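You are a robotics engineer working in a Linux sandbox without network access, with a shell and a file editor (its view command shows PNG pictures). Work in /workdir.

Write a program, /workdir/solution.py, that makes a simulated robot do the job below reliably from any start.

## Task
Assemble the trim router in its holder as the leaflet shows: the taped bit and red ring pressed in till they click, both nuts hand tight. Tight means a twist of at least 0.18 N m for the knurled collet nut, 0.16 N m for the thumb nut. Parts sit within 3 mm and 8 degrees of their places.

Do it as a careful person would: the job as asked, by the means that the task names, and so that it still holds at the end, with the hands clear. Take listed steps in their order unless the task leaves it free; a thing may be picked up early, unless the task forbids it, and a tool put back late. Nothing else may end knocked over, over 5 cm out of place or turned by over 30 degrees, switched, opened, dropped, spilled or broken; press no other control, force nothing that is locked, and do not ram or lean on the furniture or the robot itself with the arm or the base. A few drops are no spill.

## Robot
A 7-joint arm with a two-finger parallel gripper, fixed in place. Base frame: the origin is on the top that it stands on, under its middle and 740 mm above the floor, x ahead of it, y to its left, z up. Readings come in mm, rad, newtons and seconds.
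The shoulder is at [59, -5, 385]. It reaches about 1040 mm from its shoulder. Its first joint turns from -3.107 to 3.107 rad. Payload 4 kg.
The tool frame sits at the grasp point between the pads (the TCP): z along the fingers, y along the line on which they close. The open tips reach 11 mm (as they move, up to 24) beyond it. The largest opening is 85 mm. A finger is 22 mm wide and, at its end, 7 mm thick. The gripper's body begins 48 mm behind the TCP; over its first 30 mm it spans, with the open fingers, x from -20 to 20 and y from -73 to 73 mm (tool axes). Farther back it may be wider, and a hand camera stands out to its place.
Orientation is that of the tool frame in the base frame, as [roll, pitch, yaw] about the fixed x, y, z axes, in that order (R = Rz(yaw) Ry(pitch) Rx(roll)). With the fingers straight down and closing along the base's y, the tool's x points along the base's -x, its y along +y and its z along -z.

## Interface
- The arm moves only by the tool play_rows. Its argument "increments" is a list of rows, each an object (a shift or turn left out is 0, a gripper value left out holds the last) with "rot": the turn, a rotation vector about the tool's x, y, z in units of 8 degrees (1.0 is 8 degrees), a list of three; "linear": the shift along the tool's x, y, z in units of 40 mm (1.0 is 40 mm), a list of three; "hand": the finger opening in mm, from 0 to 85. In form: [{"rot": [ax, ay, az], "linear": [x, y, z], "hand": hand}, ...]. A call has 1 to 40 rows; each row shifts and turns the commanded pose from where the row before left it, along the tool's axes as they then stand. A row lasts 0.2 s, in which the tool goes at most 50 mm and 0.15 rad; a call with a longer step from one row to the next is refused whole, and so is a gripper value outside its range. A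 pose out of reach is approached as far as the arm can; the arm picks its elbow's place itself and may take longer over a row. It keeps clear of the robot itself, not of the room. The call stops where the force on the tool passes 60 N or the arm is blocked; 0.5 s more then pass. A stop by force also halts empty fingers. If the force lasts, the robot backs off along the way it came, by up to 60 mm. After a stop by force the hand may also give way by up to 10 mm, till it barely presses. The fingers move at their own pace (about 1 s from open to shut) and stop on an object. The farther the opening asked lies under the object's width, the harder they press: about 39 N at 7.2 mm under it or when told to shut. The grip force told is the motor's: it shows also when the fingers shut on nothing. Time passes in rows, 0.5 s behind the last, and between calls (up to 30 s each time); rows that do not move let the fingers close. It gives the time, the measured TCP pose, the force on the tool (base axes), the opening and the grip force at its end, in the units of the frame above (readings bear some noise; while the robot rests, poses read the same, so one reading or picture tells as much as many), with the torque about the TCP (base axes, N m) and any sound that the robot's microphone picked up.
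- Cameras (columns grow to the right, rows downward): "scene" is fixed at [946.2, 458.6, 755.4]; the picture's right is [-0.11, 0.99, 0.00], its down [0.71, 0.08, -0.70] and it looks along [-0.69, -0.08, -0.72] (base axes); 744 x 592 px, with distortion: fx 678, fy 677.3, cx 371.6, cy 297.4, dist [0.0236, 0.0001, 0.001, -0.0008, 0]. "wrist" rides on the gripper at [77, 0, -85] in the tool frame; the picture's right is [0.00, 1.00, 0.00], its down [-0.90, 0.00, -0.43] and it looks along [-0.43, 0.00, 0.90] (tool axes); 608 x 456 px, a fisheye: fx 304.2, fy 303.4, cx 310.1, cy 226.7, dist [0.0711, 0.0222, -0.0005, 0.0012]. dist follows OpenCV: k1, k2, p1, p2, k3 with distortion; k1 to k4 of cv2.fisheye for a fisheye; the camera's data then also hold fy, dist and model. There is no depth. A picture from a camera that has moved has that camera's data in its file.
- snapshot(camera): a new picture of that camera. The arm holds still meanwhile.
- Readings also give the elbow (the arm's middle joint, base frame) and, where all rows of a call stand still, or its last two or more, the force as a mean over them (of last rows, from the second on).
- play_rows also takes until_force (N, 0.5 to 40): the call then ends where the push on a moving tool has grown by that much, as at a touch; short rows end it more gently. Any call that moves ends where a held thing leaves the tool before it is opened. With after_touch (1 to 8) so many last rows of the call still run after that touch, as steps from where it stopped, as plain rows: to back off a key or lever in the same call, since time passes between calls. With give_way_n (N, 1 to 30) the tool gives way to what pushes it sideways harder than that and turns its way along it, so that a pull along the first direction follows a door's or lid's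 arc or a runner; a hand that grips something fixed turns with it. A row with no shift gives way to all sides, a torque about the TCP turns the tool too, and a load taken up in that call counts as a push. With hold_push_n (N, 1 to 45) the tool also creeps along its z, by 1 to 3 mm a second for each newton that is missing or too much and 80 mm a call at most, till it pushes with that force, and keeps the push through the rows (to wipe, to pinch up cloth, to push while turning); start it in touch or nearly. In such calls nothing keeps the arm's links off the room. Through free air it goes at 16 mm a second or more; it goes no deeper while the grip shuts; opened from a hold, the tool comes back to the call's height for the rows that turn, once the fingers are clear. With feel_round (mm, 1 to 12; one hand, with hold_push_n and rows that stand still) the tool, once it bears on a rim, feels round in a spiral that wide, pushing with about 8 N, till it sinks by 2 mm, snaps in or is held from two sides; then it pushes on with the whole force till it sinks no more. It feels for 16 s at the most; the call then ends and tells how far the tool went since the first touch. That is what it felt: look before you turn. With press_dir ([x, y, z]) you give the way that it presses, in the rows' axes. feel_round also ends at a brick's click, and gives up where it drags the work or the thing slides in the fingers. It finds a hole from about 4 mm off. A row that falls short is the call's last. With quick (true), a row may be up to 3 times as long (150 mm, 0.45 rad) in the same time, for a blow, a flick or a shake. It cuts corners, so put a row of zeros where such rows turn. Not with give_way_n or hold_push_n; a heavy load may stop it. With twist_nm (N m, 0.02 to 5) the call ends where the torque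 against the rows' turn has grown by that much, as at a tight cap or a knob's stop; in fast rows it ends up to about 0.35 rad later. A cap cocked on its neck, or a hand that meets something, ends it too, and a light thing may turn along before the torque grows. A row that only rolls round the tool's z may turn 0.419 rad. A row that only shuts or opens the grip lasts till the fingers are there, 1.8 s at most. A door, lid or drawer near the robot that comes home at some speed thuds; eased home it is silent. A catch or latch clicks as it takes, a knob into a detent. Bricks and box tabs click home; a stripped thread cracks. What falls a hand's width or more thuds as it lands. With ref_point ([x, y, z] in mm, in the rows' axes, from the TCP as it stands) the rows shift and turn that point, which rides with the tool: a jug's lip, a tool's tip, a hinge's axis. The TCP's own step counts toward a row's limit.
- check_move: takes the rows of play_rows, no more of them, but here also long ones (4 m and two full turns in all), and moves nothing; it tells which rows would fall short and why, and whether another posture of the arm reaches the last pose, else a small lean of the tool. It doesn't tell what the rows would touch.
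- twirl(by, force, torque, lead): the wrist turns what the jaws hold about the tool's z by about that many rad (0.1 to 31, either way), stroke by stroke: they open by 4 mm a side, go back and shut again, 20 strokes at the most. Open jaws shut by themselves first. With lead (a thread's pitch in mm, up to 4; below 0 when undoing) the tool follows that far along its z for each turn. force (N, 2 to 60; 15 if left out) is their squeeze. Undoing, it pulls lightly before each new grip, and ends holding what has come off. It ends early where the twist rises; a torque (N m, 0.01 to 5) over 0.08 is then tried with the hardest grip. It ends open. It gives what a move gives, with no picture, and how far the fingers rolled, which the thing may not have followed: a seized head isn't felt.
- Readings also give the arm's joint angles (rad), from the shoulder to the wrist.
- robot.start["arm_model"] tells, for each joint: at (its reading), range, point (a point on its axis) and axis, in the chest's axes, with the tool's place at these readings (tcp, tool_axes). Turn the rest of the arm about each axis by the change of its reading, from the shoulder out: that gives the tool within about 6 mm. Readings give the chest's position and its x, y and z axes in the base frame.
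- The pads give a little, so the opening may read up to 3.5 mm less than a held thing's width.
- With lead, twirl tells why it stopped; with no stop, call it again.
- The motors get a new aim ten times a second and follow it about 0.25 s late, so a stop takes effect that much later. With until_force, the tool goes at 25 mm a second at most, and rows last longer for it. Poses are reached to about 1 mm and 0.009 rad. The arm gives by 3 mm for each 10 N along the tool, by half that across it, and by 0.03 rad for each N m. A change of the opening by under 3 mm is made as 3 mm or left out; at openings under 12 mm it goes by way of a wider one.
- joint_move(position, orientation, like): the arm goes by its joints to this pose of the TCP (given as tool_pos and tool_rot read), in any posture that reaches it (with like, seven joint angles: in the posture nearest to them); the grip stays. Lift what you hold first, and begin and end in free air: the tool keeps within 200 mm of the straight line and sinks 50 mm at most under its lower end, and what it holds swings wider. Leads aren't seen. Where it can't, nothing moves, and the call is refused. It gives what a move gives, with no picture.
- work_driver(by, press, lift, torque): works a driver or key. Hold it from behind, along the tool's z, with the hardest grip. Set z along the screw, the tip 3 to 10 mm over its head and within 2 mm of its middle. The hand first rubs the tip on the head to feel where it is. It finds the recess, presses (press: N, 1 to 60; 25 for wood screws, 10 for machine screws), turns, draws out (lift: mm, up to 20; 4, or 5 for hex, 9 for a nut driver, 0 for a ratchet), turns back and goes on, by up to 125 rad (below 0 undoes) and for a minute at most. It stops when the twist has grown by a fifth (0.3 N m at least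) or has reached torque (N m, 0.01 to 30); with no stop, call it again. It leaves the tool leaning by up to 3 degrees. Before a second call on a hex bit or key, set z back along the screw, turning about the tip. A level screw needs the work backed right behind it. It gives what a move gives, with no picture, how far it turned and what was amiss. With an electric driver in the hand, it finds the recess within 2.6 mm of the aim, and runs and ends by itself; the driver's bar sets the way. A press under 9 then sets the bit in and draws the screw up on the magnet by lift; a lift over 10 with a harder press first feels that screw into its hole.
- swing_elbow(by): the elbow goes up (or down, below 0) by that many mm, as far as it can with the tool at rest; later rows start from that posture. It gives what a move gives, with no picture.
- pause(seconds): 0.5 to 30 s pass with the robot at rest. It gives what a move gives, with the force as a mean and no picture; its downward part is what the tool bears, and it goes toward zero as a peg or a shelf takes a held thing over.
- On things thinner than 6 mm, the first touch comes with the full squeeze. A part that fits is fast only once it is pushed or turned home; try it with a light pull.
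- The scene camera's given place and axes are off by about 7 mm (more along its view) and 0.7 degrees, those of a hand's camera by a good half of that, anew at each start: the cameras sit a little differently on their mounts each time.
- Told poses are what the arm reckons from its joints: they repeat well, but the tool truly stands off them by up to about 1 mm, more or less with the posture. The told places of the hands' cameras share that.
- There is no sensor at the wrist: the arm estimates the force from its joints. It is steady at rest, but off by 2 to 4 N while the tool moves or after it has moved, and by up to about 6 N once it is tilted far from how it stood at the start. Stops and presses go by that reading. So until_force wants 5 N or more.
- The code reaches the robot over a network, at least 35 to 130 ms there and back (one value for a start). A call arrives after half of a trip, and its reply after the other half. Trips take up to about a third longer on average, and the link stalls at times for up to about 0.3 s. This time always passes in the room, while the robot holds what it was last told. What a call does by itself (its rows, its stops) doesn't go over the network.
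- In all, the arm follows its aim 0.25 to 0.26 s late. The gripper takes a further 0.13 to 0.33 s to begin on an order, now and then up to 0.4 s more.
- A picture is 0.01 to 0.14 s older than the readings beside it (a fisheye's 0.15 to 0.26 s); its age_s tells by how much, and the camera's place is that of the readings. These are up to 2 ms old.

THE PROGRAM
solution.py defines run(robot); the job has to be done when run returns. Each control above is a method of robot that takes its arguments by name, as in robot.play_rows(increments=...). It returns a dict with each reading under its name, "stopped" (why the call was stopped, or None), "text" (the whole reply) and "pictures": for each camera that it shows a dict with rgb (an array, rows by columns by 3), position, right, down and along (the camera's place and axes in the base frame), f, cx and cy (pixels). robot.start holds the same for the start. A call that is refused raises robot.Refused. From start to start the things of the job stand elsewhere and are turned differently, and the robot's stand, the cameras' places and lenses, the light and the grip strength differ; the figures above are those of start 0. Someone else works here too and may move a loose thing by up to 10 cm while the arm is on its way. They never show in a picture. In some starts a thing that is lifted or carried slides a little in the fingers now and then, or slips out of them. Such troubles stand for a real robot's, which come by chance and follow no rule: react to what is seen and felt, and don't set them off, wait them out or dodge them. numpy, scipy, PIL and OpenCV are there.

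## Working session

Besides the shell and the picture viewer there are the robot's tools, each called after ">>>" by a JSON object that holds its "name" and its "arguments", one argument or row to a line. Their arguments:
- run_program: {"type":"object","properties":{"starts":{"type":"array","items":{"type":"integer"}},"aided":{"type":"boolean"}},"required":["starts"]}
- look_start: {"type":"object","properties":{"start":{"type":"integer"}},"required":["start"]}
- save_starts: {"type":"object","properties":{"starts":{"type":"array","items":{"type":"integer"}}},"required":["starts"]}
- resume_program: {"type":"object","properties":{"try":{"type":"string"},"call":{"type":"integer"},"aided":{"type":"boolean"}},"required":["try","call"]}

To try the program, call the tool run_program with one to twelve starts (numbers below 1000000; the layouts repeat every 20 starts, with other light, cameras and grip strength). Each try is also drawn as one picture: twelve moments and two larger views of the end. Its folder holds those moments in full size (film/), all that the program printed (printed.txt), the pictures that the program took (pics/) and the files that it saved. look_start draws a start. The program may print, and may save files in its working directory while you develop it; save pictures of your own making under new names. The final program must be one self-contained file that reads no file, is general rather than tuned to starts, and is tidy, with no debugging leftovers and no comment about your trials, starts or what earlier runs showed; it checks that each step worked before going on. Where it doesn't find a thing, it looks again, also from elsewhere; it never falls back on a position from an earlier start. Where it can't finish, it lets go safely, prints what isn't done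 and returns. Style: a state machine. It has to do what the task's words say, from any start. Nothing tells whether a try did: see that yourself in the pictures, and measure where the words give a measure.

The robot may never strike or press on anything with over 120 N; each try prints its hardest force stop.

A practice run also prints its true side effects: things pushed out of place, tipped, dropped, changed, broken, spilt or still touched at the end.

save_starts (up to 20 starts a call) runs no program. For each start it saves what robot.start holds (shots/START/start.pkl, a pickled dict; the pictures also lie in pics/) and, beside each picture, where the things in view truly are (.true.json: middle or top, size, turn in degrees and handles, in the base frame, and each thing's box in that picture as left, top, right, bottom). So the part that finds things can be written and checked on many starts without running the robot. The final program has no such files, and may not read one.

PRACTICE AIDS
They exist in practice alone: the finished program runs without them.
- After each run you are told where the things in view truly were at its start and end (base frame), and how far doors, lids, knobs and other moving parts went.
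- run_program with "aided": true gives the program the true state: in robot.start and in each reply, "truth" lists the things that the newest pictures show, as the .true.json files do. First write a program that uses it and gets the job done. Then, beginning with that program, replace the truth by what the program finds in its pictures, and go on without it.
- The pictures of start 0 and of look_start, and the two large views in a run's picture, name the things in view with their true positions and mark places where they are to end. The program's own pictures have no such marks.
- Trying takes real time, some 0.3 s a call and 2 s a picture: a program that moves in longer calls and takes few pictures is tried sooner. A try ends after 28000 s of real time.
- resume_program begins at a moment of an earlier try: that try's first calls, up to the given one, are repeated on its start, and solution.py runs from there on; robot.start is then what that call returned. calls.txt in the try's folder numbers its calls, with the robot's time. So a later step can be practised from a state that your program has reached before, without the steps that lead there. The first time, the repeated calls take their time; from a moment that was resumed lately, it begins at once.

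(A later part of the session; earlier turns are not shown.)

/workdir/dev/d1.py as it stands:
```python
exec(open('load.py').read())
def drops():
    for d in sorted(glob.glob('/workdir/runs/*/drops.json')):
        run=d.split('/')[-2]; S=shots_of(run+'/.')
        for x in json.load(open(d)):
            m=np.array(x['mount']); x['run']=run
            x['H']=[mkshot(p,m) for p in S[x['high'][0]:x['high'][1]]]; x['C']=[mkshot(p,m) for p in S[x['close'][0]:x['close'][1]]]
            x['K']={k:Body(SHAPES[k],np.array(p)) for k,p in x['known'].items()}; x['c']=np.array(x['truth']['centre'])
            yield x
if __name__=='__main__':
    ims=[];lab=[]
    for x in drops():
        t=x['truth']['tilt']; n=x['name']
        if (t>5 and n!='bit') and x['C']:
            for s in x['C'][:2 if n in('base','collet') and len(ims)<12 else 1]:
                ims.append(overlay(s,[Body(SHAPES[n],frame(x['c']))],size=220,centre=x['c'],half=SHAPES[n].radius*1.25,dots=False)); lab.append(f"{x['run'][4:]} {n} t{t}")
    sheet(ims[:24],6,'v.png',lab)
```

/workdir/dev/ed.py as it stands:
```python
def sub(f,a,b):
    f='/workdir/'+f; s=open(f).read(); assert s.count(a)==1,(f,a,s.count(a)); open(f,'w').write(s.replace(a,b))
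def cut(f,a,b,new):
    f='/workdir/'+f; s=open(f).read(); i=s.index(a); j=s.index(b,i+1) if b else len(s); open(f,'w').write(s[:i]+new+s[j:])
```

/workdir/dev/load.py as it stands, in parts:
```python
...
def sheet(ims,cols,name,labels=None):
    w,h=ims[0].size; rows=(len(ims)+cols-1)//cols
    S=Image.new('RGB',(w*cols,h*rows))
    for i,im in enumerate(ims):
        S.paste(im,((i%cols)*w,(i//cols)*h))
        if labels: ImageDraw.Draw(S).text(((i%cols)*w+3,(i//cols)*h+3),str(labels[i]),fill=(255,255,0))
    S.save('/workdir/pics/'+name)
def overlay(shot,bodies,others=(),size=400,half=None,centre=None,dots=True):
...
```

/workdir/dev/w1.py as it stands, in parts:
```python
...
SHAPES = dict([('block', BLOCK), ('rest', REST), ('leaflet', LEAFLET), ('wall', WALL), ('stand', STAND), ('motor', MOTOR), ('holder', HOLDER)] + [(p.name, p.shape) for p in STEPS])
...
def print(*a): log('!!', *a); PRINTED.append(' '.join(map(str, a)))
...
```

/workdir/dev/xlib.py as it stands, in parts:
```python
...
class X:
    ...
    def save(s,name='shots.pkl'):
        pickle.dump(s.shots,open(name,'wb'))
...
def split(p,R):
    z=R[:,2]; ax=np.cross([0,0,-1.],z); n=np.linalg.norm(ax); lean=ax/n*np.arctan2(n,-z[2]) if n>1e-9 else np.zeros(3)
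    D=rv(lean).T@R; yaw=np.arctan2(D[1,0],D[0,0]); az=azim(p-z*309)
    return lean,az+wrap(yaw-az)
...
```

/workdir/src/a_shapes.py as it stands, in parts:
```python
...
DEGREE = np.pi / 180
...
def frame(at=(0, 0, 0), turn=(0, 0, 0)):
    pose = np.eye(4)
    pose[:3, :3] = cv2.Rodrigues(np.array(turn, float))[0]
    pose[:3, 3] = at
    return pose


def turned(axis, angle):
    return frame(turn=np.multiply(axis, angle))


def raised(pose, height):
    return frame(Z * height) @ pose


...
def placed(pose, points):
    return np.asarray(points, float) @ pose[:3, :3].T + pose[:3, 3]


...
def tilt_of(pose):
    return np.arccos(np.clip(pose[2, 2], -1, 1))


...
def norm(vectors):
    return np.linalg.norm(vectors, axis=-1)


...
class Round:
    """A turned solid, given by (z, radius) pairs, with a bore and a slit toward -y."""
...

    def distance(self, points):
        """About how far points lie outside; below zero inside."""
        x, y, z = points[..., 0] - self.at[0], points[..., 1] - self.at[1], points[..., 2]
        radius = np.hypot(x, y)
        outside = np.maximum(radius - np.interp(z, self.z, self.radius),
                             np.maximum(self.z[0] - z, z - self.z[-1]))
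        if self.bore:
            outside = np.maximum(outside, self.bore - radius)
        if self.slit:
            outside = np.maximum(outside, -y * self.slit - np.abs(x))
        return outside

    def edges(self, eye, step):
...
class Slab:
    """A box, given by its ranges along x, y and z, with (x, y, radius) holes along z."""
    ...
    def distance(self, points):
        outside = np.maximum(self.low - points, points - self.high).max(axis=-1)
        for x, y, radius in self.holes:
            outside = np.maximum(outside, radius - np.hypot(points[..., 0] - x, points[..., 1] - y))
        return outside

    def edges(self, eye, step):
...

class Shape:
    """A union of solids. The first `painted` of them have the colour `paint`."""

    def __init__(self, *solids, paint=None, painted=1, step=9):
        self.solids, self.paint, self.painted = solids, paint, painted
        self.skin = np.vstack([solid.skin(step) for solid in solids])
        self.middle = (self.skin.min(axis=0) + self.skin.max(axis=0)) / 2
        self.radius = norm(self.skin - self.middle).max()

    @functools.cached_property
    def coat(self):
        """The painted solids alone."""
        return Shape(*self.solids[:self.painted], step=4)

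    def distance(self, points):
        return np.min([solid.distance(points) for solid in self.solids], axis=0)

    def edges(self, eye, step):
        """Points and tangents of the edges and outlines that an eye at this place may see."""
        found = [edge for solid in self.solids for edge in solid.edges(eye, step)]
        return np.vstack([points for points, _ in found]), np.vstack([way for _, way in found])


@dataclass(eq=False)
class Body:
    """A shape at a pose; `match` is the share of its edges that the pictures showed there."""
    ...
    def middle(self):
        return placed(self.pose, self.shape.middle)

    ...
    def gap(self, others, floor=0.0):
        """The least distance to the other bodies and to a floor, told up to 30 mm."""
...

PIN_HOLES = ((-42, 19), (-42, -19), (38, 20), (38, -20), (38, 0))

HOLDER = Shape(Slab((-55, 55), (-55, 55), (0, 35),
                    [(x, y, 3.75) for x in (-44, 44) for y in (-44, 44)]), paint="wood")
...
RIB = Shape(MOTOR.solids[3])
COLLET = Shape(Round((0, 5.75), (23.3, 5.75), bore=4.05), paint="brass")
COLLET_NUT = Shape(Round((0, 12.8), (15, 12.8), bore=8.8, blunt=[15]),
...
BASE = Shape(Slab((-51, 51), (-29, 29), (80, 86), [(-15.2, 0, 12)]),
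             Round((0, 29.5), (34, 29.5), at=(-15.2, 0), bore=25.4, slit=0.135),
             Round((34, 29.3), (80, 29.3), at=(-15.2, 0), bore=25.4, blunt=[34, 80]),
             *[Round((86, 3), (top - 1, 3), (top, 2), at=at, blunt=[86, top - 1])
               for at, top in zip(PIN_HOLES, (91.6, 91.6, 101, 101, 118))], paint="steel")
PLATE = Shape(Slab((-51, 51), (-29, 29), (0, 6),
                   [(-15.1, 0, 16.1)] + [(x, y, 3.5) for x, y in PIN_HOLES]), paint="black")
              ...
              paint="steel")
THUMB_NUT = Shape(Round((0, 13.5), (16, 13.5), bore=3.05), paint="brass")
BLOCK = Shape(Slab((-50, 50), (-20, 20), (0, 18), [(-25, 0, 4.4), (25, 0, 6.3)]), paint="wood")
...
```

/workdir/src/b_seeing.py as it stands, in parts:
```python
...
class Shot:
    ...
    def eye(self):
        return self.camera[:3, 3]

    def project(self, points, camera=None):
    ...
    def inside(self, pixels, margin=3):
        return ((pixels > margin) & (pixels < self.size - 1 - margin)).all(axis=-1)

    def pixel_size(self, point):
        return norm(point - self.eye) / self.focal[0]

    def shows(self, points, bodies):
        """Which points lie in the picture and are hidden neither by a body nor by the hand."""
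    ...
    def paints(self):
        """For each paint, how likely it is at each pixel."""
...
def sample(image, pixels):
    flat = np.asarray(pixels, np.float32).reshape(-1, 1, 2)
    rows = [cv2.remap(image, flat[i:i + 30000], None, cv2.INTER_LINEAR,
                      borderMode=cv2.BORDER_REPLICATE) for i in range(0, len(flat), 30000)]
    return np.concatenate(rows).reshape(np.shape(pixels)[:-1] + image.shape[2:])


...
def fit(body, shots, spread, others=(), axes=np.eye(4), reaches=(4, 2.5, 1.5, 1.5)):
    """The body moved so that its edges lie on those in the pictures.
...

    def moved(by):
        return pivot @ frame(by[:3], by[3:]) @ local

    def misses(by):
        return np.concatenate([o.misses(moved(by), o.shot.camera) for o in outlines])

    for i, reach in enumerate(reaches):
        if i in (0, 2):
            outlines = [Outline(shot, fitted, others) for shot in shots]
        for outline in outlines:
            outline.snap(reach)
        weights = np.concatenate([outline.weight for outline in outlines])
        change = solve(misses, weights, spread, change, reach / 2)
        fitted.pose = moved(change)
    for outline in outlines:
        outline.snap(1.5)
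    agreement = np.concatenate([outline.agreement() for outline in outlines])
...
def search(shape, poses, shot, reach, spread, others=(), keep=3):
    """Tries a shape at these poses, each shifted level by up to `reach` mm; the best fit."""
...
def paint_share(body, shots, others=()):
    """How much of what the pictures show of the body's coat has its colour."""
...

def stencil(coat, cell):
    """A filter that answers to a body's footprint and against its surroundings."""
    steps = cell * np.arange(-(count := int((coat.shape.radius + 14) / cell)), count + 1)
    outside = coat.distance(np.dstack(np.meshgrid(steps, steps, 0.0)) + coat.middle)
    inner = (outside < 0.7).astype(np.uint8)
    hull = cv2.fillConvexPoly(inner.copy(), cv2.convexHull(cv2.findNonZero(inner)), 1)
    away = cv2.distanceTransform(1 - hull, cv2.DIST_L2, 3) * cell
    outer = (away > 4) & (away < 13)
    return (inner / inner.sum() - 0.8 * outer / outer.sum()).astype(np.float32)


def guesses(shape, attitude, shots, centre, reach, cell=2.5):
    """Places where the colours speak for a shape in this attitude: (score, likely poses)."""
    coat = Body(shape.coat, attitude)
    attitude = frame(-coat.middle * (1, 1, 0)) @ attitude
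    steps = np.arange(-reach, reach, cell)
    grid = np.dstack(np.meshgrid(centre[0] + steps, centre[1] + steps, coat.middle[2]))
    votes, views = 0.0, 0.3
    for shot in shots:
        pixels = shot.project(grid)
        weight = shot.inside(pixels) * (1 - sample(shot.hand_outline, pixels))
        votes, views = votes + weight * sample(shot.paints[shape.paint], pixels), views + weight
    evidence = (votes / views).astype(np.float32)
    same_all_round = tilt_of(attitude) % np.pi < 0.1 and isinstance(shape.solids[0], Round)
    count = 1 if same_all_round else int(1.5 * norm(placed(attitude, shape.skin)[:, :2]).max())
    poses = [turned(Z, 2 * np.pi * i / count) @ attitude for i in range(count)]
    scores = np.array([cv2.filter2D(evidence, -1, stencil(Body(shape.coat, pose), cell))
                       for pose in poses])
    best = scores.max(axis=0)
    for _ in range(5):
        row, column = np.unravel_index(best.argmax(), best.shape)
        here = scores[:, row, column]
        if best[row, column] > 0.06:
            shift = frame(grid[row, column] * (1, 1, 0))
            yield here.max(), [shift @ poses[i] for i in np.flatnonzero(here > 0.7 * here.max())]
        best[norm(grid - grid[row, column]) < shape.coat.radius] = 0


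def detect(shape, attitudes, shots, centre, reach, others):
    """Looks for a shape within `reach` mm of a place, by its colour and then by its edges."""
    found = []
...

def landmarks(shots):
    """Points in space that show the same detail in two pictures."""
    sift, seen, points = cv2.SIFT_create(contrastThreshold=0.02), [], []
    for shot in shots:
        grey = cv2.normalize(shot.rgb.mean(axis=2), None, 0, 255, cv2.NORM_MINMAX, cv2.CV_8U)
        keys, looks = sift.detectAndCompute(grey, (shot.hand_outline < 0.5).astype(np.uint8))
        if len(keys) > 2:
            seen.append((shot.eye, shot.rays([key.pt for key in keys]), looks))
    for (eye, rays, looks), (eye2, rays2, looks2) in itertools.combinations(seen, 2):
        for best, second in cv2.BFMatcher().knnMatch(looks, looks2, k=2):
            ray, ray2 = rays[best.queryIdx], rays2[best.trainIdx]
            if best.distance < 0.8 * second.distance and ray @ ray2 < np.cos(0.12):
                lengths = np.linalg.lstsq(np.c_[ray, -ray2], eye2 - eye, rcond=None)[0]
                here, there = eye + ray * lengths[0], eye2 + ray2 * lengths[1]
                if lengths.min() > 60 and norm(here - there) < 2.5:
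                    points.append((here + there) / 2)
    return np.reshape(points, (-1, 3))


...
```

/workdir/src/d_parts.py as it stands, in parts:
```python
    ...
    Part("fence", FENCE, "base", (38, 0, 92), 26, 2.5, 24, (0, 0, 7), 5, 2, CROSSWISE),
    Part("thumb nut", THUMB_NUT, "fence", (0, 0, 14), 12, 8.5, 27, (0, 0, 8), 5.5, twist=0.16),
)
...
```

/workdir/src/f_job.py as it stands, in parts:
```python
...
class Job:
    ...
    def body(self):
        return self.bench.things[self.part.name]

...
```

View /workdir/pics/v.png

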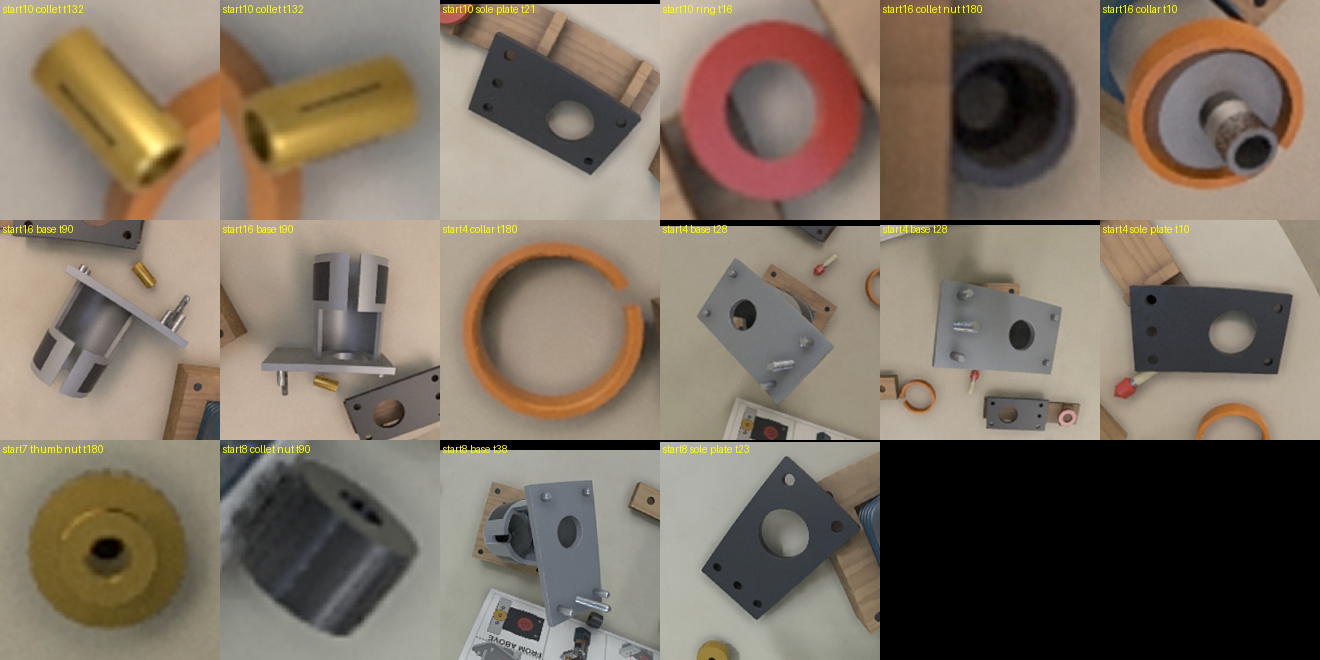

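```bash
cd /workdir/dev; cat > f1.py <<'E'
exec(open('d1.py').read().split("if __name__")[0])
X_=[x for x in drops() if x['name']=='thumb nut']
for hub,hz,R in itertools.product((6.5,7,7.5,8),(3,4,5,6),(13.5,)):
    sh=Shape(Round((hz,R),(16,R),bore=3.05),Round((0,hub),(hz,hub),bore=3.05),paint='brass'); out=[]
    for x in X_:
        pose=frame(x['c'],Y*np.radians(x['truth']['tilt']))@frame(-8*Z)
        b=fit(Body(sh,pose),x['C'],(3,3,1,0,0,0),[]); out.append(round(b.match,2))
    print(hub,hz,R,out)
E
python f1.py
```

```text
6.5 3 13.5 [np.float64(0.86), np.float64(0.47)]
6.5 4 13.5 [np.float64(0.87), np.float64(0.54)]
6.5 5 13.5 [np.float64(0.88), np.float64(0.53)]
6.5 6 13.5 [np.float64(0.86), np.float64(0.53)]
7 3 13.5 [np.float64(0.86), np.float64(0.52)]
7 4 13.5 [np.float64(0.87), np.float64(0.57)]
7 5 13.5 [np.float64(0.88), np.float64(0.56)]
7 6 13.5 [np.float64(0.86), np.float64(0.56)]
7.5 3 13.5 [np.float64(0.86), np.float64(0.61)]
7.5 4 13.5 [np.float64(0.87), np.float64(0.62)]
7.5 5 13.5 [np.float64(0.88), np.float64(0.61)]
7.5 6 13.5 [np.float64(0.86), np.float64(0.62)]
8 3 13.5 [np.float64(0.86), np.float64(0.65)]
8 4 13.5 [np.float64(0.87), np.float64(0.67)]
8 5 13.5 [np.float64(0.88), np.float64(0.67)]
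8 6 13.5 [np.float64(0.86), np.float64(0.68)]
```

```bash
cd /workdir/dev; sed -i 's/itertools.product((6.5,7,7.5,8),(3,4,5,6),(13.5,))/itertools.product((8,8.3,8.6,9),(4,5,6),(13.5,))/; s/round(b.match,2)/float(round(b.match,2))/' f1.py; cat >> f1.py <<'E'
sh=Shape(Round((5,13.5),(16,13.5),bore=3.05),Round((0,8.2),(5,8.2),bore=3.05),paint='brass'); ims=[]
for x in X_:
    b=fit(Body(sh,frame(x['c'],Y*np.radians(x['truth']['tilt']))@frame(-8*Z)),x['C'],(3,3,1,0,0,0),[])
    ims+=[overlay(s,[b],size=260) for s in x['C'][:2]]
sheet(ims,4,'v.png')
E
python f1.py | paste - - -
```

```text
8 4 13.5 [0.87, 0.67]	8 5 13.5 [0.88, 0.67]	8 6 13.5 [0.86, 0.68]
8.3 4 13.5 [0.87, 0.65]	8.3 5 13.5 [0.88, 0.64]	8.3 6 13.5 [0.86, 0.63]
8.6 4 13.5 [0.87, 0.6]	8.6 5 13.5 [0.88, 0.58]	8.6 6 13.5 [0.86, 0.56]
9 4 13.5 [0.87, 0.53]	9 5 13.5 [0.88, 0.52]	9 6 13.5 [0.86, 0.52]
```

View /workdir/pics/v.png

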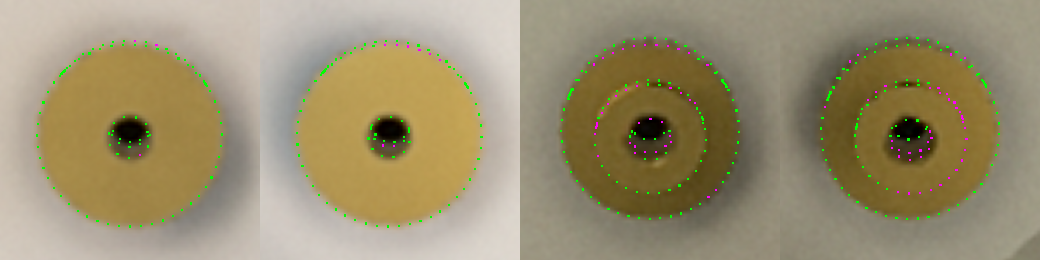

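```bash
cd /workdir/dev; python - <<'E'
from ed import *
sub('src/a_shapes.py','THUMB_NUT = Shape(Round((0, 13.5), (16, 13.5), bore=3.05), paint="brass")','''THUMB_NUT = Shape(Round((5, 13.5), (16, 13.5), bore=3.05), Round((0, 8), (5, 8), bore=3.05),
                  paint="brass", painted=2)''')
sub('src/d_parts.py','27, (0, 0, 8), 5.5, twist=0.16','27, (0, 0, 10), 7.5, twist=0.16')
sub('src/b_seeing.py','        if i in (0, 2):\n','        if i % 2 == 0:\n')
E
cat > f2.py <<'E'
exec(open('d1.py').read().split("if __name__")[0])
def resting(shape, axis, degrees):
    pose = turned(axis, degrees * DEGREE)
    return raised(pose, -Body(shape, pose).bottom)
ATT={'base':[(X,0),(X,90),(X,-90)],'collar':[(X,0)],'sole plate':[(X,0)],'ring':[(X,0)],'fence':[(X,0),(Y,90)],'thumb nut':[(Y,0),(Y,90),(Y,180)],'collet nut':[(Y,0),(Y,90),(Y,180)],'bit':[(Y,84.3)],'collet':[(Y,0),(Y,90)]}
TILTS=[np.eye(4)]+[frame(turn=placed(turned(Z,i*np.pi/3+a),X*a)) for a in (0.35,0.7) for i in range(6)]
def supported(body, others, slack):
    skin=body.skin
    if any(np.mean(o.distance(skin)<-3)>0.25 for o in others): return False
    return body.gap(others)<slack
def find_fallen(shape, attitudes, shots, centre, reach, others, verbose=False):
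    others=[o for o in others if norm(o.middle-centre)<o.shape.radius+reach*1.5+100]
    likely=[g for pose in attitudes for level in range(0,200,17) for g in guesses(shape,raised(pose,level),shots,centre,reach) if supported(Body(shape,g[1][0]),others,9)]
    likely.sort(key=lambda g:-g[0]); found=[]
    def merit(b): return np.sqrt(b.match*paint_share(b,shots,others))
    for score,poses in likely[:8]:
        if any(m>1.5*score for m,_ in found): break
        coat=Body(shape.coat,poses[0])
        views=[s for s in shots if s.shows(coat.skin[::7],others).mean()>0.5]
        spread=(4,4,2*(coat.bottom>3 and poses[0][2,3]>15),0,0,0.1*(len(poses)>1))
        for s in views[:2]:
            b=fit(search(shape,poses,s,6,spread,others),views,spread,others); found.append((merit(b),b))
    found.sort(key=lambda e:-e[0])
    if not found: return None,None
    loose=[]
    for _,b in found[:2]:
        for tilt in TILTS:
            p=frame(b.middle)@tilt@frame(-b.middle)@b.pose; p=raised(p,max(0,-Body(shape,p).bottom))
            k=np.clip(shape.radius/shots[0].pixel_size(b.middle)/60,0.6,2)
            c=fit(Body(shape,p),shots,(8,8,12,.25,.25,.15),others,reaches=(8*k,6*k,4*k,3,2,1.5)); loose.append((merit(c),c))
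    return found[0],max(loose,key=lambda e:e[0])
if __name__=='__main__':
  for i,x in enumerate(drops()):
    if len(sys.argv)>1 and i%2!=int(sys.argv[1]): continue
    n=x['name']; sh=SHAPES[n]; att=[resting(sh,*a) for a in ATT[n]]; others=[b for k,b in x['K'].items() if k!=n]; t0=time.time()
    d=lambda e:'none' if e is None else f"{e[0]:.2f} m{e[1].match:.2f} e{norm(e[1].middle-x['c']):.0f} t{np.degrees(tilt_of(e[1].pose)):.0f}"
    r,l=find_fallen(sh,att,x['H'],np.array(x['at'])*(1,1,0),280,others); t1=time.time()
    r2,l2=find_fallen(sh,att,x['C'],x['c'],sh.radius+25,others) if x['C'] else (None,None)
    print(i,n,'T',x['truth']['tilt'],'| H',d(r),';',d(l),'| C',d(r2),';',d(l2),f"| {t1-t0:.0f}s {time.time()-t1:.0f}s",flush=True)
E
(OMP_NUM_THREADS=1 python f2.py 0 > o0.txt 2>&1 & OMP_NUM_THREADS=1 python f2.py 1 > o1.txt 2>&1; wait); cat o0.txt o1.txt | sort -n
```

```text
0 collet T 132 | H 0.61 m0.49 e3 t0 ; 0.66 m0.60 e2 t20 | C 0.59 m0.48 e7 t90 ; 0.65 m0.73 e1 t115 | 4s 3s
1 collet nut T 0 | H 0.63 m0.45 e293 t0 ; 0.64 m0.47 e296 t8 | C 0.39 m0.83 e1 t0 ; 0.41 m0.85 e1 t8 | 5s 3s
2 bit T 84 | H 0.78 m0.62 e405 t84 ; 0.74 m0.63 e8 t49 | C 0.66 m0.49 e1 t84 ; 0.71 m0.58 e0 t82 | 5s 3s
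3 collar T 0 | H 0.71 m0.76 e1 t0 ; 0.72 m0.76 e1 t0 | C 0.70 m0.77 e0 t0 ; 0.70 m0.76 e1 t0 | 5s 6s
4 base T 92 | H 0.37 m0.25 e45 t90 ; 0.57 m0.47 e8 t92 | C none ; none | 25s 0s
5 sole plate T 21 | H 0.66 m0.62 e10 t0 ; 0.72 m0.76 e1 t22 | C 0.50 m0.39 e10 t0 ; 0.65 m0.69 e1 t21 | 8s 8s
6 ring T 16 | H 0.78 m0.69 e4 t0 ; 0.87 m0.83 e1 t11 | C 0.70 m0.54 e4 t0 ; 0.81 m0.73 e1 t12 | 3s 3s
7 fence T 0 | H 0.73 m0.78 e0 t0 ; 0.76 m0.86 e1 t4 | C 0.74 m0.78 e0 t0 ; 0.80 m0.87 e1 t2 | 14s 6s
8 thumb nut T 0 | H 0.83 m0.92 e0 t0 ; 0.83 m0.93 e1 t0 | C 0.82 m0.88 e0 t0 ; 0.82 m0.88 e0 t0 | 4s 3s
9 collet T 0 | H 0.63 m0.63 e1 t0 ; 0.63 m0.63 e1 t0 | C 0.71 m0.82 e1 t0 ; 0.70 m0.81 e1 t0 | 4s 2s
10 collet nut T 180 | H 0.72 m0.67 e343 t90 ; 0.62 m0.66 e1 t179 | C 0.62 m0.68 e1 t180 ; 0.63 m0.66 e2 t178 | 6s 5s
11 bit T 84 | H 0.60 m0.45 e350 t84 ; 0.63 m0.40 e351 t48 | C 0.70 m0.54 e1 t84 ; 0.73 m0.60 e1 t81 | 6s 3s
12 collar T 10 | H 0.61 m0.48 e3 t0 ; 0.76 m0.77 e2 t10 | C 0.57 m0.41 e7 t0 ; 0.77 m0.79 e3 t10 | 4s 3s
13 base T 90 | H 0.31 m0.26 e12 t90 ; 0.46 m0.37 e8 t82 | C 0.33 m0.16 e95 t90 ; 0.46 m0.40 e1 t89 | 24s 21s
14 ring T 0 | H 0.89 m0.94 e2 t0 ; 0.89 m0.94 e2 t2 | C 0.92 m0.91 e1 t0 ; 0.92 m0.91 e1 t1 | 2s 2s
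15 fence T 0 | H 0.84 m0.91 e2 t0 ; 0.84 m0.92 e2 t1 | C 0.77 m0.87 e1 t0 ; 0.77 m0.87 e1 t0 | 14s 6s
16 collet T 0 | H 0.57 m0.54 e1 t0 ; 0.59 m0.62 e2 t4 | C 0.71 m0.89 e1 t0 ; 0.71 m0.90 e1 t0 | 3s 2s
17 bit T 84 | H 0.76 m0.58 e271 t84 ; 0.68 m0.47 e274 t86 | C 0.67 m0.53 e1 t84 ; 0.71 m0.63 e5 t36 | 7s 3s
18 collar T 180 | H 0.71 m0.77 e1 t0 ; 0.73 m0.78 e2 t1 | C 0.66 m0.64 e1 t0 ; 0.67 m0.66 e1 t1 | 3s 4s
19 base T 28 | H 0.32 m0.17 e9 t0 ; 0.35 m0.21 e16 t34 | C 0.42 m0.25 e26 t0 ; 0.65 m0.62 e2 t27 | 37s 23s
20 sole plate T 10 | H 0.57 m0.56 e2 t0 ; 0.67 m0.80 e1 t10 | C 0.38 m0.36 e9 t0 ; 0.51 m0.71 e1 t10 | 8s 8s
21 ring T 0 | H 0.91 m0.92 e1 t0 ; 0.92 m0.93 e1 t3 | C 0.92 m0.92 e1 t0 ; 0.92 m0.93 e1 t1 | 3s 2s
22 fence T 0 | H 0.77 m0.88 e1 t0 ; 0.81 m0.80 e2 t12 | C 0.70 m0.75 e1 t0 ; 0.73 m0.81 e1 t1 | 14s 6s
23 collet T 0 | H 0.62 m0.66 e1 t0 ; 0.63 m0.67 e1 t1 | C 0.70 m0.83 e1 t0 ; 0.69 m0.83 e1 t1 | 4s 2s
24 fence T 0 | H 0.78 m0.78 e1 t0 ; 0.81 m0.85 e1 t1 | C 0.76 m0.76 e1 t0 ; 0.83 m0.87 e1 t3 | 15s 6s
25 thumb nut T 180 | H 0.74 m0.75 e1 t180 ; 0.75 m0.75 e1 t179 | C 0.73 m0.66 e0 t180 ; 0.73 m0.67 e1 t180 | 4s 3s
26 collet T 0 | H 0.61 m0.51 e311 t90 ; 0.63 m0.56 e309 t86 | C 0.65 m0.70 e1 t0 ; 0.73 m0.80 e2 t5 | 5s 3s
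27 collet nut T 90 | H 0.78 m0.81 e0 t90 ; 0.79 m0.81 e1 t91 | C 0.77 m0.89 e0 t90 ; 0.78 m0.88 e1 t90 | 7s 4s
28 bit T 84 | H 0.77 m0.72 e2 t84 ; 0.79 m0.70 e5 t71 | C 0.75 m0.60 e1 t84 ; 0.77 m0.65 e1 t82 | 7s 3s
29 collar T 0 | H 0.71 m0.85 e1 t0 ; 0.71 m0.86 e1 t1 | C 0.70 m0.73 e1 t0 ; 0.71 m0.73 e1 t0 | 3s 4s
30 base T 38 | H 0.30 m0.17 e3 t90 ; 0.45 m0.27 e4 t48 | C 0.37 m0.22 e43 t0 ; 0.43 m0.29 e42 t15 | 35s 26s
31 sole plate T 23 | H 0.51 m0.48 e5 t0 ; 0.67 m0.81 e0 t23 | C 0.37 m0.25 e23 t0 ; 0.66 m0.82 e0 t23 | 8s 13s
32 ring T 0 | H 0.92 m0.90 e1 t0 ; 0.93 m0.91 e1 t4 | C 0.89 m0.83 e1 t0 ; 0.89 m0.85 e1 t6 | 2s 2s
33 fence T 0 | H 0.82 m0.90 e0 t0 ; 0.84 m0.94 e1 t1 | C 0.75 m0.72 e0 t0 ; 0.83 m0.86 e0 t3 | 15s 6s
```

```bash
cd /workdir/dev; cat > f3.py <<'E'
exec(open('f2.py').read().split("if __name__")[0])
ims=[];lab=[]
for i,x in enumerate(drops()):
    n=x['name']; sh=SHAPES[n]; others=[b for k,b in x['K'].items() if k!=n]
    if i in (1,2,10,11,17,26):
        att=[resting(sh,*a) for a in ATT[n]]
        r,l=find_fallen(sh,att,x['H'],np.array(x['at'])*(1,1,0),280,others)
        s=min(x['H'],key=lambda s:norm(s.project(r[1].middle)-s.centre)); ims.append(overlay(s,[r[1]],others,size=200,half=60)); lab.append(f"{i} {n} z{r[1].middle[2]:.0f}")
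    if i==13:
        r,l=find_fallen(sh,[resting(sh,X,-90)],x['C'],x['c'],60,others); b=l[1]
        for slit in (0,1,1.5,2,2.5,3,4):
            s2=Shape(*BASE.solids[:2],Round((34, 29.3), (80, 29.3), at=(-15.2, 0), bore=25.4, blunt=[34, 80],slit=slit),*BASE.solids[3:],paint='steel')
            c=fit(Body(s2,b.pose),x['C']+x['H'],(3,3,3,.05,.05,.05)); print(slit,round(c.match,3))
            if slit==2: keep=c
        extra=[overlay(s,[keep],size=400,half=75) for s in x['C']]
sheet(ims,6,'v.png',lab); A=Image.open('/workdir/pics/v.png'); S=Image.new('RGB',(1200,600)); S.paste(A,(0,0))
for i,e in enumerate(extra): S.paste(e,(400*i,200))
S.save('/workdir/pics/v.png')
E
python f3.py
```

```text
Traceback (most recent call last):
  File "/workdir/dev/f3.py", line 1, in <module>
    exec(open('f2.py').read().split("if __name__")[0])
    ~~~~^^^^^^^^^^^^^^^^^^^^^^^^^^^^^^^^^^^^^^^^^^^^^^
  File "<string>", line 1
    exec(open('d1.py').read().split("
                                    ^
SyntaxError: unterminated string literal (detected at line 1)
```

View /workdir/pics/v.png

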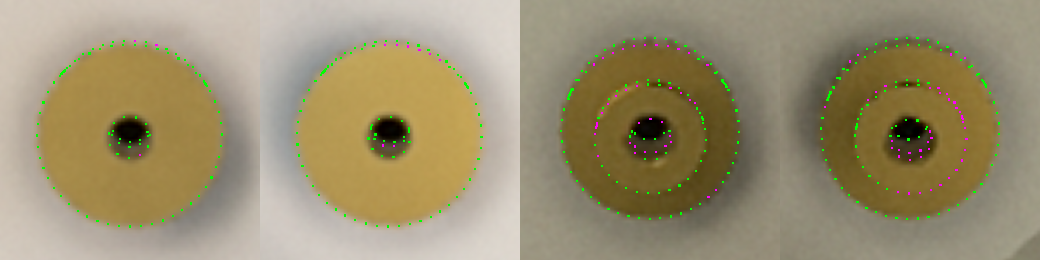

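```bash
cd /workdir/dev; sed -i '1s/.*/exec(open("f2.py").read().rsplit("if __name__",1)[0])/' f3.py; python f3.py
```

```text
0 0.159
1 0.128
1.5 0.132
2 0.131
2.5 0.132
3 0.133
4 0.133
```

View /workdir/pics/v.png

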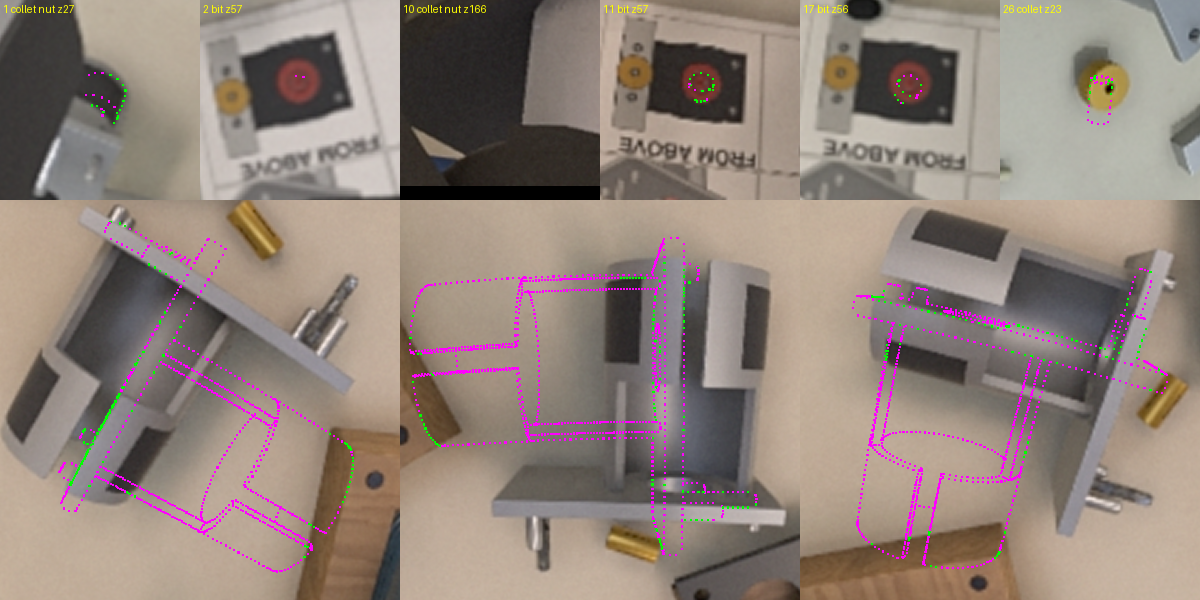

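```bash
cd /workdir/dev; python - <<'E'
from ed import *
A='src/a_shapes.py'; B='src/b_seeing.py'
cut(A,'class Shape:','    def distance(self, points):\n        return np.min([solid','''class Shape:
    """A union of solids. The first `painted` of them have the colour `paint`.

    `rests` are the turns, in degrees about x and y, in which it may come to rest.
    """

    def __init__(self, *solids, paint=None, painted=1, rests=((0, 0),), step=9):
        self.solids, self.paint, self.painted, self.rests = solids, paint, painted, rests
        self.skin = np.vstack([solid.skin(step) for solid in solids])
        self.middle = (self.skin.min(axis=0) + self.skin.max(axis=0)) / 2
        self.radius = norm(self.skin - self.middle).max()

    @functools.cached_property
    def coat(self):
        """The painted solids alone."""
        return Shape(*self.solids[:self.painted], step=4)

    @functools.cached_property
    def attitudes(self):
        """The poses in which it may lie on the table, the one that it is laid out in first."""
        poses = [frame(turn=np.r_[rest, 0] * DEGREE) for rest in self.rests]
        return [raised(pose, -Body(self, pose).bottom) for pose in poses]

''')
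cut(A,'COLLET = Shape','PLATE = Shape','''COLLET = Shape(Round((0, 5.75), (23.3, 5.75), bore=4.05), paint="brass", rests=ROLLING[:2])
COLLET_NUT = Shape(Round((0, 12.8), (15, 12.8), bore=8.8, blunt=[15]),
                   Round((15, 12.8), (18.3, 12.8), bore=4.6, blunt=[15]),
                   paint="black", painted=2, rests=ROLLING)
BIT = Shape(Round((29, 5.6), (31, 6.8), (39.3, 6.8), (46, 0), blunt=[31]),
            Round((0, 2.7), (1.5, 3.75), (25.5, 3.75), blunt=[1.5]),
            Round((25.5, 3.2), (29, 3.2), blunt=[25.5, 29]), paint="red", rests=[(0, 84.3)])
COLLAR = Shape(Round((0, 29.55), (13.8, 29.55), bore=25.4, slit=0.135), paint="orange")
BASE = Shape(Slab((-51, 51), (-29, 29), (80, 86), [(-15.2, 0, 12)]),
             Round((0, 29.5), (34, 29.5), at=(-15.2, 0), bore=25.4, slit=0.135),
             Round((34, 29.3), (80, 29.3), at=(-15.2, 0), bore=25.4, slit=2, blunt=[34, 80]),
             *[Round((86, 3), (top - 1, 3), (top, 2), at=at, blunt=[86, top - 1])
               for at, top in zip(PIN_HOLES, (91.6, 91.6, 101, 101, 118))],
             paint="steel", painted=3, rests=[(0, 0), (90, 0), (-90, 0), (0, -85.5)])
''')
sub(A,'(38, -20), (38, 0))\n','(38, -20), (38, 0))\nROLLING = ((0, 0), (0, 90), (0, 180))\n')
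sub(A,'''              paint="steel")
THUMB''','''              paint="steel", rests=ROLLING[:2])
THUMB''')
sub(A,'paint="brass", painted=2)','paint="brass", painted=2, rests=ROLLING)')
cut(B,'def stencil(','def landmarks(','''def stencil(coat, cell):
    """A filter that answers to a body's footprint and against its surroundings."""
    count = int((coat.shape.radius + 14) / cell)
    steps = cell * np.arange(-count, count + 1)
    space = np.stack(np.meshgrid(steps, steps, steps), axis=-1) + coat.middle
    inner = (coat.distance(space).min(axis=2) < 0.7).astype(np.uint8)
    hull = cv2.fillConvexPoly(inner.copy(), cv2.convexHull(cv2.findNonZero(inner)), 1)
    away = cv2.distanceTransform(1 - hull, cv2.DIST_L2, 3) * cell
    outer = (away > 4) & (away < 13)
    return (inner / inner.sum() - 0.8 * outer / outer.sum()).astype(np.float32)


def guesses(shape, attitude, shots, centre, reach, cell=2.5):
    """Places where the colours speak for a shape in this attitude: (score, likely poses)."""
    coat = Body(shape.coat, attitude)
    attitude = frame(-coat.middle * (1, 1, 0)) @ attitude
    level = Body(Shape(shape.solids[0]), attitude).middle[2]
    steps = np.arange(-reach, reach, cell)
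    grid = np.dstack(np.meshgrid(centre[0] + steps, centre[1] + steps, level))
    votes, views = 0.0, 0.3
    for shot in shots:
        pixels = shot.project(grid)
        weight = shot.inside(pixels) * (1 - sample(shot.hand_outline, pixels))
        votes, views = votes + weight * sample(shot.paints[shape.paint], pixels), views + weight
    evidence, mask = (votes / views).astype(np.float32), stencil(coat, cell)
    same_all_round = np.sin(tilt_of(attitude)) < 0.1 and isinstance(shape.solids[0], Round)
    count = 1 if same_all_round else int(1.5 * norm(placed(attitude, shape.skin)[:, :2]).max())
    yaws = np.arange(count) * 2 * np.pi / count
    spins = (cv2.getRotationMatrix2D([len(mask) // 2] * 2, -yaw / DEGREE, 1) for yaw in yaws)
    scores = np.array([cv2.filter2D(evidence, -1, cv2.warpAffine(mask, spin, mask.shape))
                       for spin in spins])
    best = scores.max(axis=0)
    for _ in range(6):
        row, column = np.unravel_index(best.argmax(), best.shape)
        here, at = scores[:, row, column], grid[row, column] * (1, 1, 0)
        if best[row, column] > 0.06:
            yield here.max(), [frame(at, Z * yaw) @ attitude for yaw in yaws[here > 0.7 * here.max()]]
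        best[norm(grid - grid[row, column]) < shape.coat.radius] = 0


def can_lie(body, others):
    """Whether the body is neither inside another nor in mid air."""
    coat = Body(body.shape.coat, body.pose)
    if any(np.mean(other.distance(coat.skin) < -2) > 0.25 for other in others):
        return False
    return body.gap([other for other in others if other.shape.paint not in (None, body.shape.paint)]) < 9


def sightings(shape, attitudes, shots, centre, reach, others):
    """What looks like a shape within `reach` mm of a place, by its colour and then by its edges.

    Returns bodies with their merits, the best first.
    """
    found = []
    likely = [guess for pose in attitudes for guess in guesses(shape, pose, shots, centre, reach)]
    for score, poses in sorted(likely, key=lambda guess: -guess[0]):
        if len(found) > 20 or any(merit > 1.5 * score for merit, _ in found):
            break
        guess, coat = Body(shape, poses[0]), Body(shape.coat, poses[0])
        near = [other for other in others
                if norm(other.middle - coat.middle) < other.shape.radius + 200]
        if guess.bottom > 17 and not can_lie(guess, near) or inside(coat, near):
            continue
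        views = [shot for shot in shots if shot.shows(coat.skin[::7], near).mean() > 0.6]
        views = sorted(views, key=lambda shot: shot.pixel_size(coat.middle))[:5]
        spread = (4, 4, 2 * (guess.bottom > 16.5), 0, 0, 0.1 * (len(poses) > 1))
        for shot in views[:2]:
            body = fit(search(shape, poses, shot, 6, spread, near), views, spread, near)
            found.append((np.sqrt(body.match * score), body))
    return sorted(found, key=lambda entry: -entry[0])


def detect(shape, attitude, shots, centre, reach, others):
    """A shape found in a known attitude within `reach` mm of a place, or None."""
    found = sightings(shape, [attitude], shots, centre, reach, others)
    return found[0][1] if found and found[0][0] > 0.38 else None


def traces(shape, shots, centre, reach, others):
    """Where a shape may have come to rest, in any attitude and on any of the others."""
    attitudes = [raised(pose, level) for pose in shape.attitudes for level in range(0, 200, 17)]
    return [body for merit, body in sightings(shape, attitudes, shots, centre, reach, others)
            if merit > 0.2]


def settle(shape, shots, place, others):
    """A shape found in close views as it came to rest, perhaps leaning on another, or None."""
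    others = [other for other in others if norm(other.middle - place) < other.shape.radius + 200]
    level = traces(shape, shots, place, 30 + shape.radius / 2, others)[:4:1]
    zoom = np.clip(shape.radius / shots[0].pixel_size(place) / 60, 0.6, 2)
    leans = [np.zeros(3)] + [placed(turned(Z, i * np.pi / 3 + lean), lean * X)
                             for lean in (0.35, 0.7) for i in range(6)]
    leaning = []
    for body, lean in itertools.product(level, leans):
        start = Body(shape, frame(body.middle, lean) @ frame(-body.middle) @ body.pose)
        leaning.append(fit(Body(shape, raised(start.pose, max(0, -start.bottom))), shots,
                           (8, 8, 12, 0.25, 0.25, 0.15), others,
                           reaches=(8 * zoom, 6 * zoom, 4 * zoom, 3, 2, 1.5)))
    return level, leaning


''')
cut(B,'def can_lie(','def sightings(','''def inside(body, others):
    return any(np.mean(other.distance(body.skin) < -2) > 0.25 for other in others)


def borne(body, others):
    """Whether a body lies on or at a thing that its colour tells it from."""
    bearers = [other for other in others if other.shape.paint not in (None, body.shape.paint)]
    return body.gap(bearers, floor=-30) < 9


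''')
sub(B,'if guess.bottom > 17 and not can_lie(guess, near) or inside(coat, near):','if inside(coat, near) or (len(attitudes) > 1 and guess.bottom > 1 and not borne(guess, near)):')
E
cat > f4.py <<'E'
exec(open('d1.py').read().rsplit("if __name__",1)[0])
only=os.environ.get('N')
for i,x in enumerate(drops()):
    if i%2!=int(sys.argv[1]) or (only and x['name'] not in only.split(',')): continue
    n=x['name']; sh=SHAPES[n]; others=[b for k,b in x['K'].items() if k!=n]; t0=time.time()
    S=x['C'] or x['H']
    d=lambda b:f"m{b.match:.2f} p{paint_share(b,S,others):.2f} e{norm(b.middle-x['c']):.0f} t{np.degrees(tilt_of(b.pose)):.0f}"
    R=traces(sh,x['H'],np.array(x['at'])*(1,1,0),280,others); t1=time.time(); seen=[]
    for b in R:
        if all(norm(b.middle-o.middle)>40 for o in seen): seen.append(b)
    level,lean=settle(sh,S,x['c'],others)
    print(i,n,'T',x['truth']['tilt'],'| H',[round(norm(b.middle-x['c'])) for b in seen[:4]],'| C',d(level[0]) if level else None,';',d(max(lean,key=lambda b:b.match)) if lean else None,f"| {t1-t0:.0f}s {time.time()-t1:.0f}s",flush=True)
E
cat > par.sh <<'E'
#!/bin/bash
export OMP_NUM_THREADS=1 OPENBLAS_NUM_THREADS=1; python $1 0 > o0.txt 2>&1 & python $1 1 > o1.txt 2>&1; wait; cat o0.txt o1.txt | sort -n
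E
chmod +x par.sh; ./par.sh f4.py
```

```text
0 collet T 132 | H [6, 119] | C m0.47 p0.74 e7 t90 ; m0.73 p0.57 e0 t65 | 2s 3s
1 collet nut T 0 | H [1, 267, 225] | C m0.84 p0.17 e0 t0 ; m0.85 p0.18 e0 t1 | 3s 4s
2 bit T 84 | H [1] | C m0.48 p0.90 e1 t84 ; m0.58 p0.87 e0 t81 | 2s 3s
3 collar T 0 | H [1] | C m0.77 p0.64 e0 t0 ; m0.76 p0.65 e1 t0 | 1s 5s
4 base T 92 | H [58, 37, 444, 427] | C m0.19 p0.30 e71 t0 ; m0.21 p0.29 e35 t122 | 22s 18s
5 sole plate T 21 | H [10] | C m0.39 p0.63 e10 t0 ; m0.69 p0.61 e1 t21 | 3s 9s
6 ring T 16 | H [4] | C m0.54 p0.90 e4 t0 ; m0.73 p0.89 e1 t13 | 1s 4s
7 fence T 0 | H [0] | C m0.78 p0.70 e0 t0 ; m0.87 p0.73 e1 t2 | 9s 6s
8 thumb nut T 0 | H [0] | C m0.88 p0.77 e0 t0 ; m0.89 p0.76 e0 t0 | 2s 3s
9 collet T 0 | H [1, 173] | C m0.82 p0.61 e1 t0 ; m0.82 p0.61 e1 t0 | 2s 1s
10 collet nut T 180 | H [1, 187, 229] | C m0.68 p0.57 e1 t180 ; m0.67 p0.57 e2 t180 | 4s 6s
11 bit T 84 | H [9] | C m0.53 p0.92 e1 t84 ; m0.61 p0.88 e1 t82 | 2s 3s
12 collar T 10 | H [3] | C m0.40 p0.80 e6 t0 ; m0.79 p0.74 e3 t10 | 1s 5s
13 base T 90 | H [274, 70, 303, 336] | C m0.45 p0.47 e1 t90 ; m0.52 p0.46 e1 t89 | 24s 26s
14 ring T 0 | H [2] | C m0.90 p0.93 e1 t0 ; m0.92 p0.93 e1 t1 | 1s 3s
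15 fence T 0 | H [2] | C m0.87 p0.68 e1 t0 ; m0.87 p0.68 e1 t0 | 9s 6s
16 collet T 0 | H [1, 320] | C m0.89 p0.57 e1 t0 ; m0.90 p0.57 e1 t0 | 2s 2s
17 bit T 84 | H [1, 190] | C m0.54 p0.83 e1 t84 ; m0.62 p0.80 e5 t35 | 3s 3s
18 collar T 180 | H [1] | C m0.64 p0.68 e1 t0 ; m0.66 p0.67 e1 t1 | 1s 3s
19 base T 28 | H [10] | C m0.21 p0.61 e10 t0 ; m0.45 p0.66 e4 t23 | 36s 32s
20 sole plate T 10 | H [2] | C m0.39 p0.39 e2 t0 ; m0.71 p0.37 e1 t10 | 4s 9s
21 ring T 0 | H [1] | C m0.92 p0.92 e1 t0 ; m0.92 p0.92 e1 t1 | 1s 2s
22 fence T 0 | H [1] | C m0.75 p0.65 e1 t0 ; m0.81 p0.65 e1 t1 | 9s 6s
23 collet T 0 | H [1, 183] | C m0.83 p0.58 e1 t0 ; m0.83 p0.57 e1 t1 | 1s 1s
24 fence T 0 | H [1, 281] | C m0.76 p0.76 e1 t0 ; m0.87 p0.78 e1 t3 | 9s 6s
25 thumb nut T 180 | H [1] | C m0.66 p0.80 e0 t180 ; m0.80 p0.71 e4 t1 | 2s 3s
26 collet T 0 | H [1, 322] | C m0.70 p0.60 e1 t0 ; m0.80 p0.67 e2 t5 | 2s 4s
27 collet nut T 90 | H [0] | C m0.89 p0.67 e0 t90 ; m0.90 p0.68 e1 t90 | 2s 4s
28 bit T 84 | H [2, 147] | C m0.60 p0.93 e1 t84 ; m0.65 p0.90 e1 t82 | 2s 3s
29 collar T 0 | H [1] | C m0.73 p0.68 e1 t0 ; m0.75 p0.66 e1 t0 | 1s 3s
30 base T 38 | H [4, 49] | C m0.22 p0.46 e29 t0 ; m0.28 p0.38 e20 t7 | 38s 38s
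31 sole plate T 23 | H [4] | C m0.31 p0.41 e6 t0 ; m0.82 p0.53 e0 t23 | 4s 13s
32 ring T 0 | H [1] | C m0.83 p0.94 e1 t0 ; m0.85 p0.94 e1 t6 | 1s 2s
33 fence T 0 | H [0] | C m0.72 p0.77 e0 t0 ; m0.86 p0.80 e0 t3 | 9s 6s
```

```bash
cd /workdir/dev; cat > f5.py <<'E'
exec(open('d1.py').read().rsplit("if __name__",1)[0])
ims=[]
for i,x in enumerate(drops()):
    if i in (4,13):
        for s in x['H']:
            P=s.paints; m=np.dstack([P['steel'],P['black'],P['table']*.5])
            a=overlay(s,[Body(BASE,frame(x['c']))],size=200,centre=x['c'],half=110,dots=False)
            s.picture=dict(s.picture,rgb=(m*255).astype(np.uint8)); ims+=[a,overlay(s,[Body(BASE,frame(x['c']))],size=200,centre=x['c'],half=110,dots=False)]
sheet(ims,6,'v.png')
E
python f5.py
```

```text
(no output)
```

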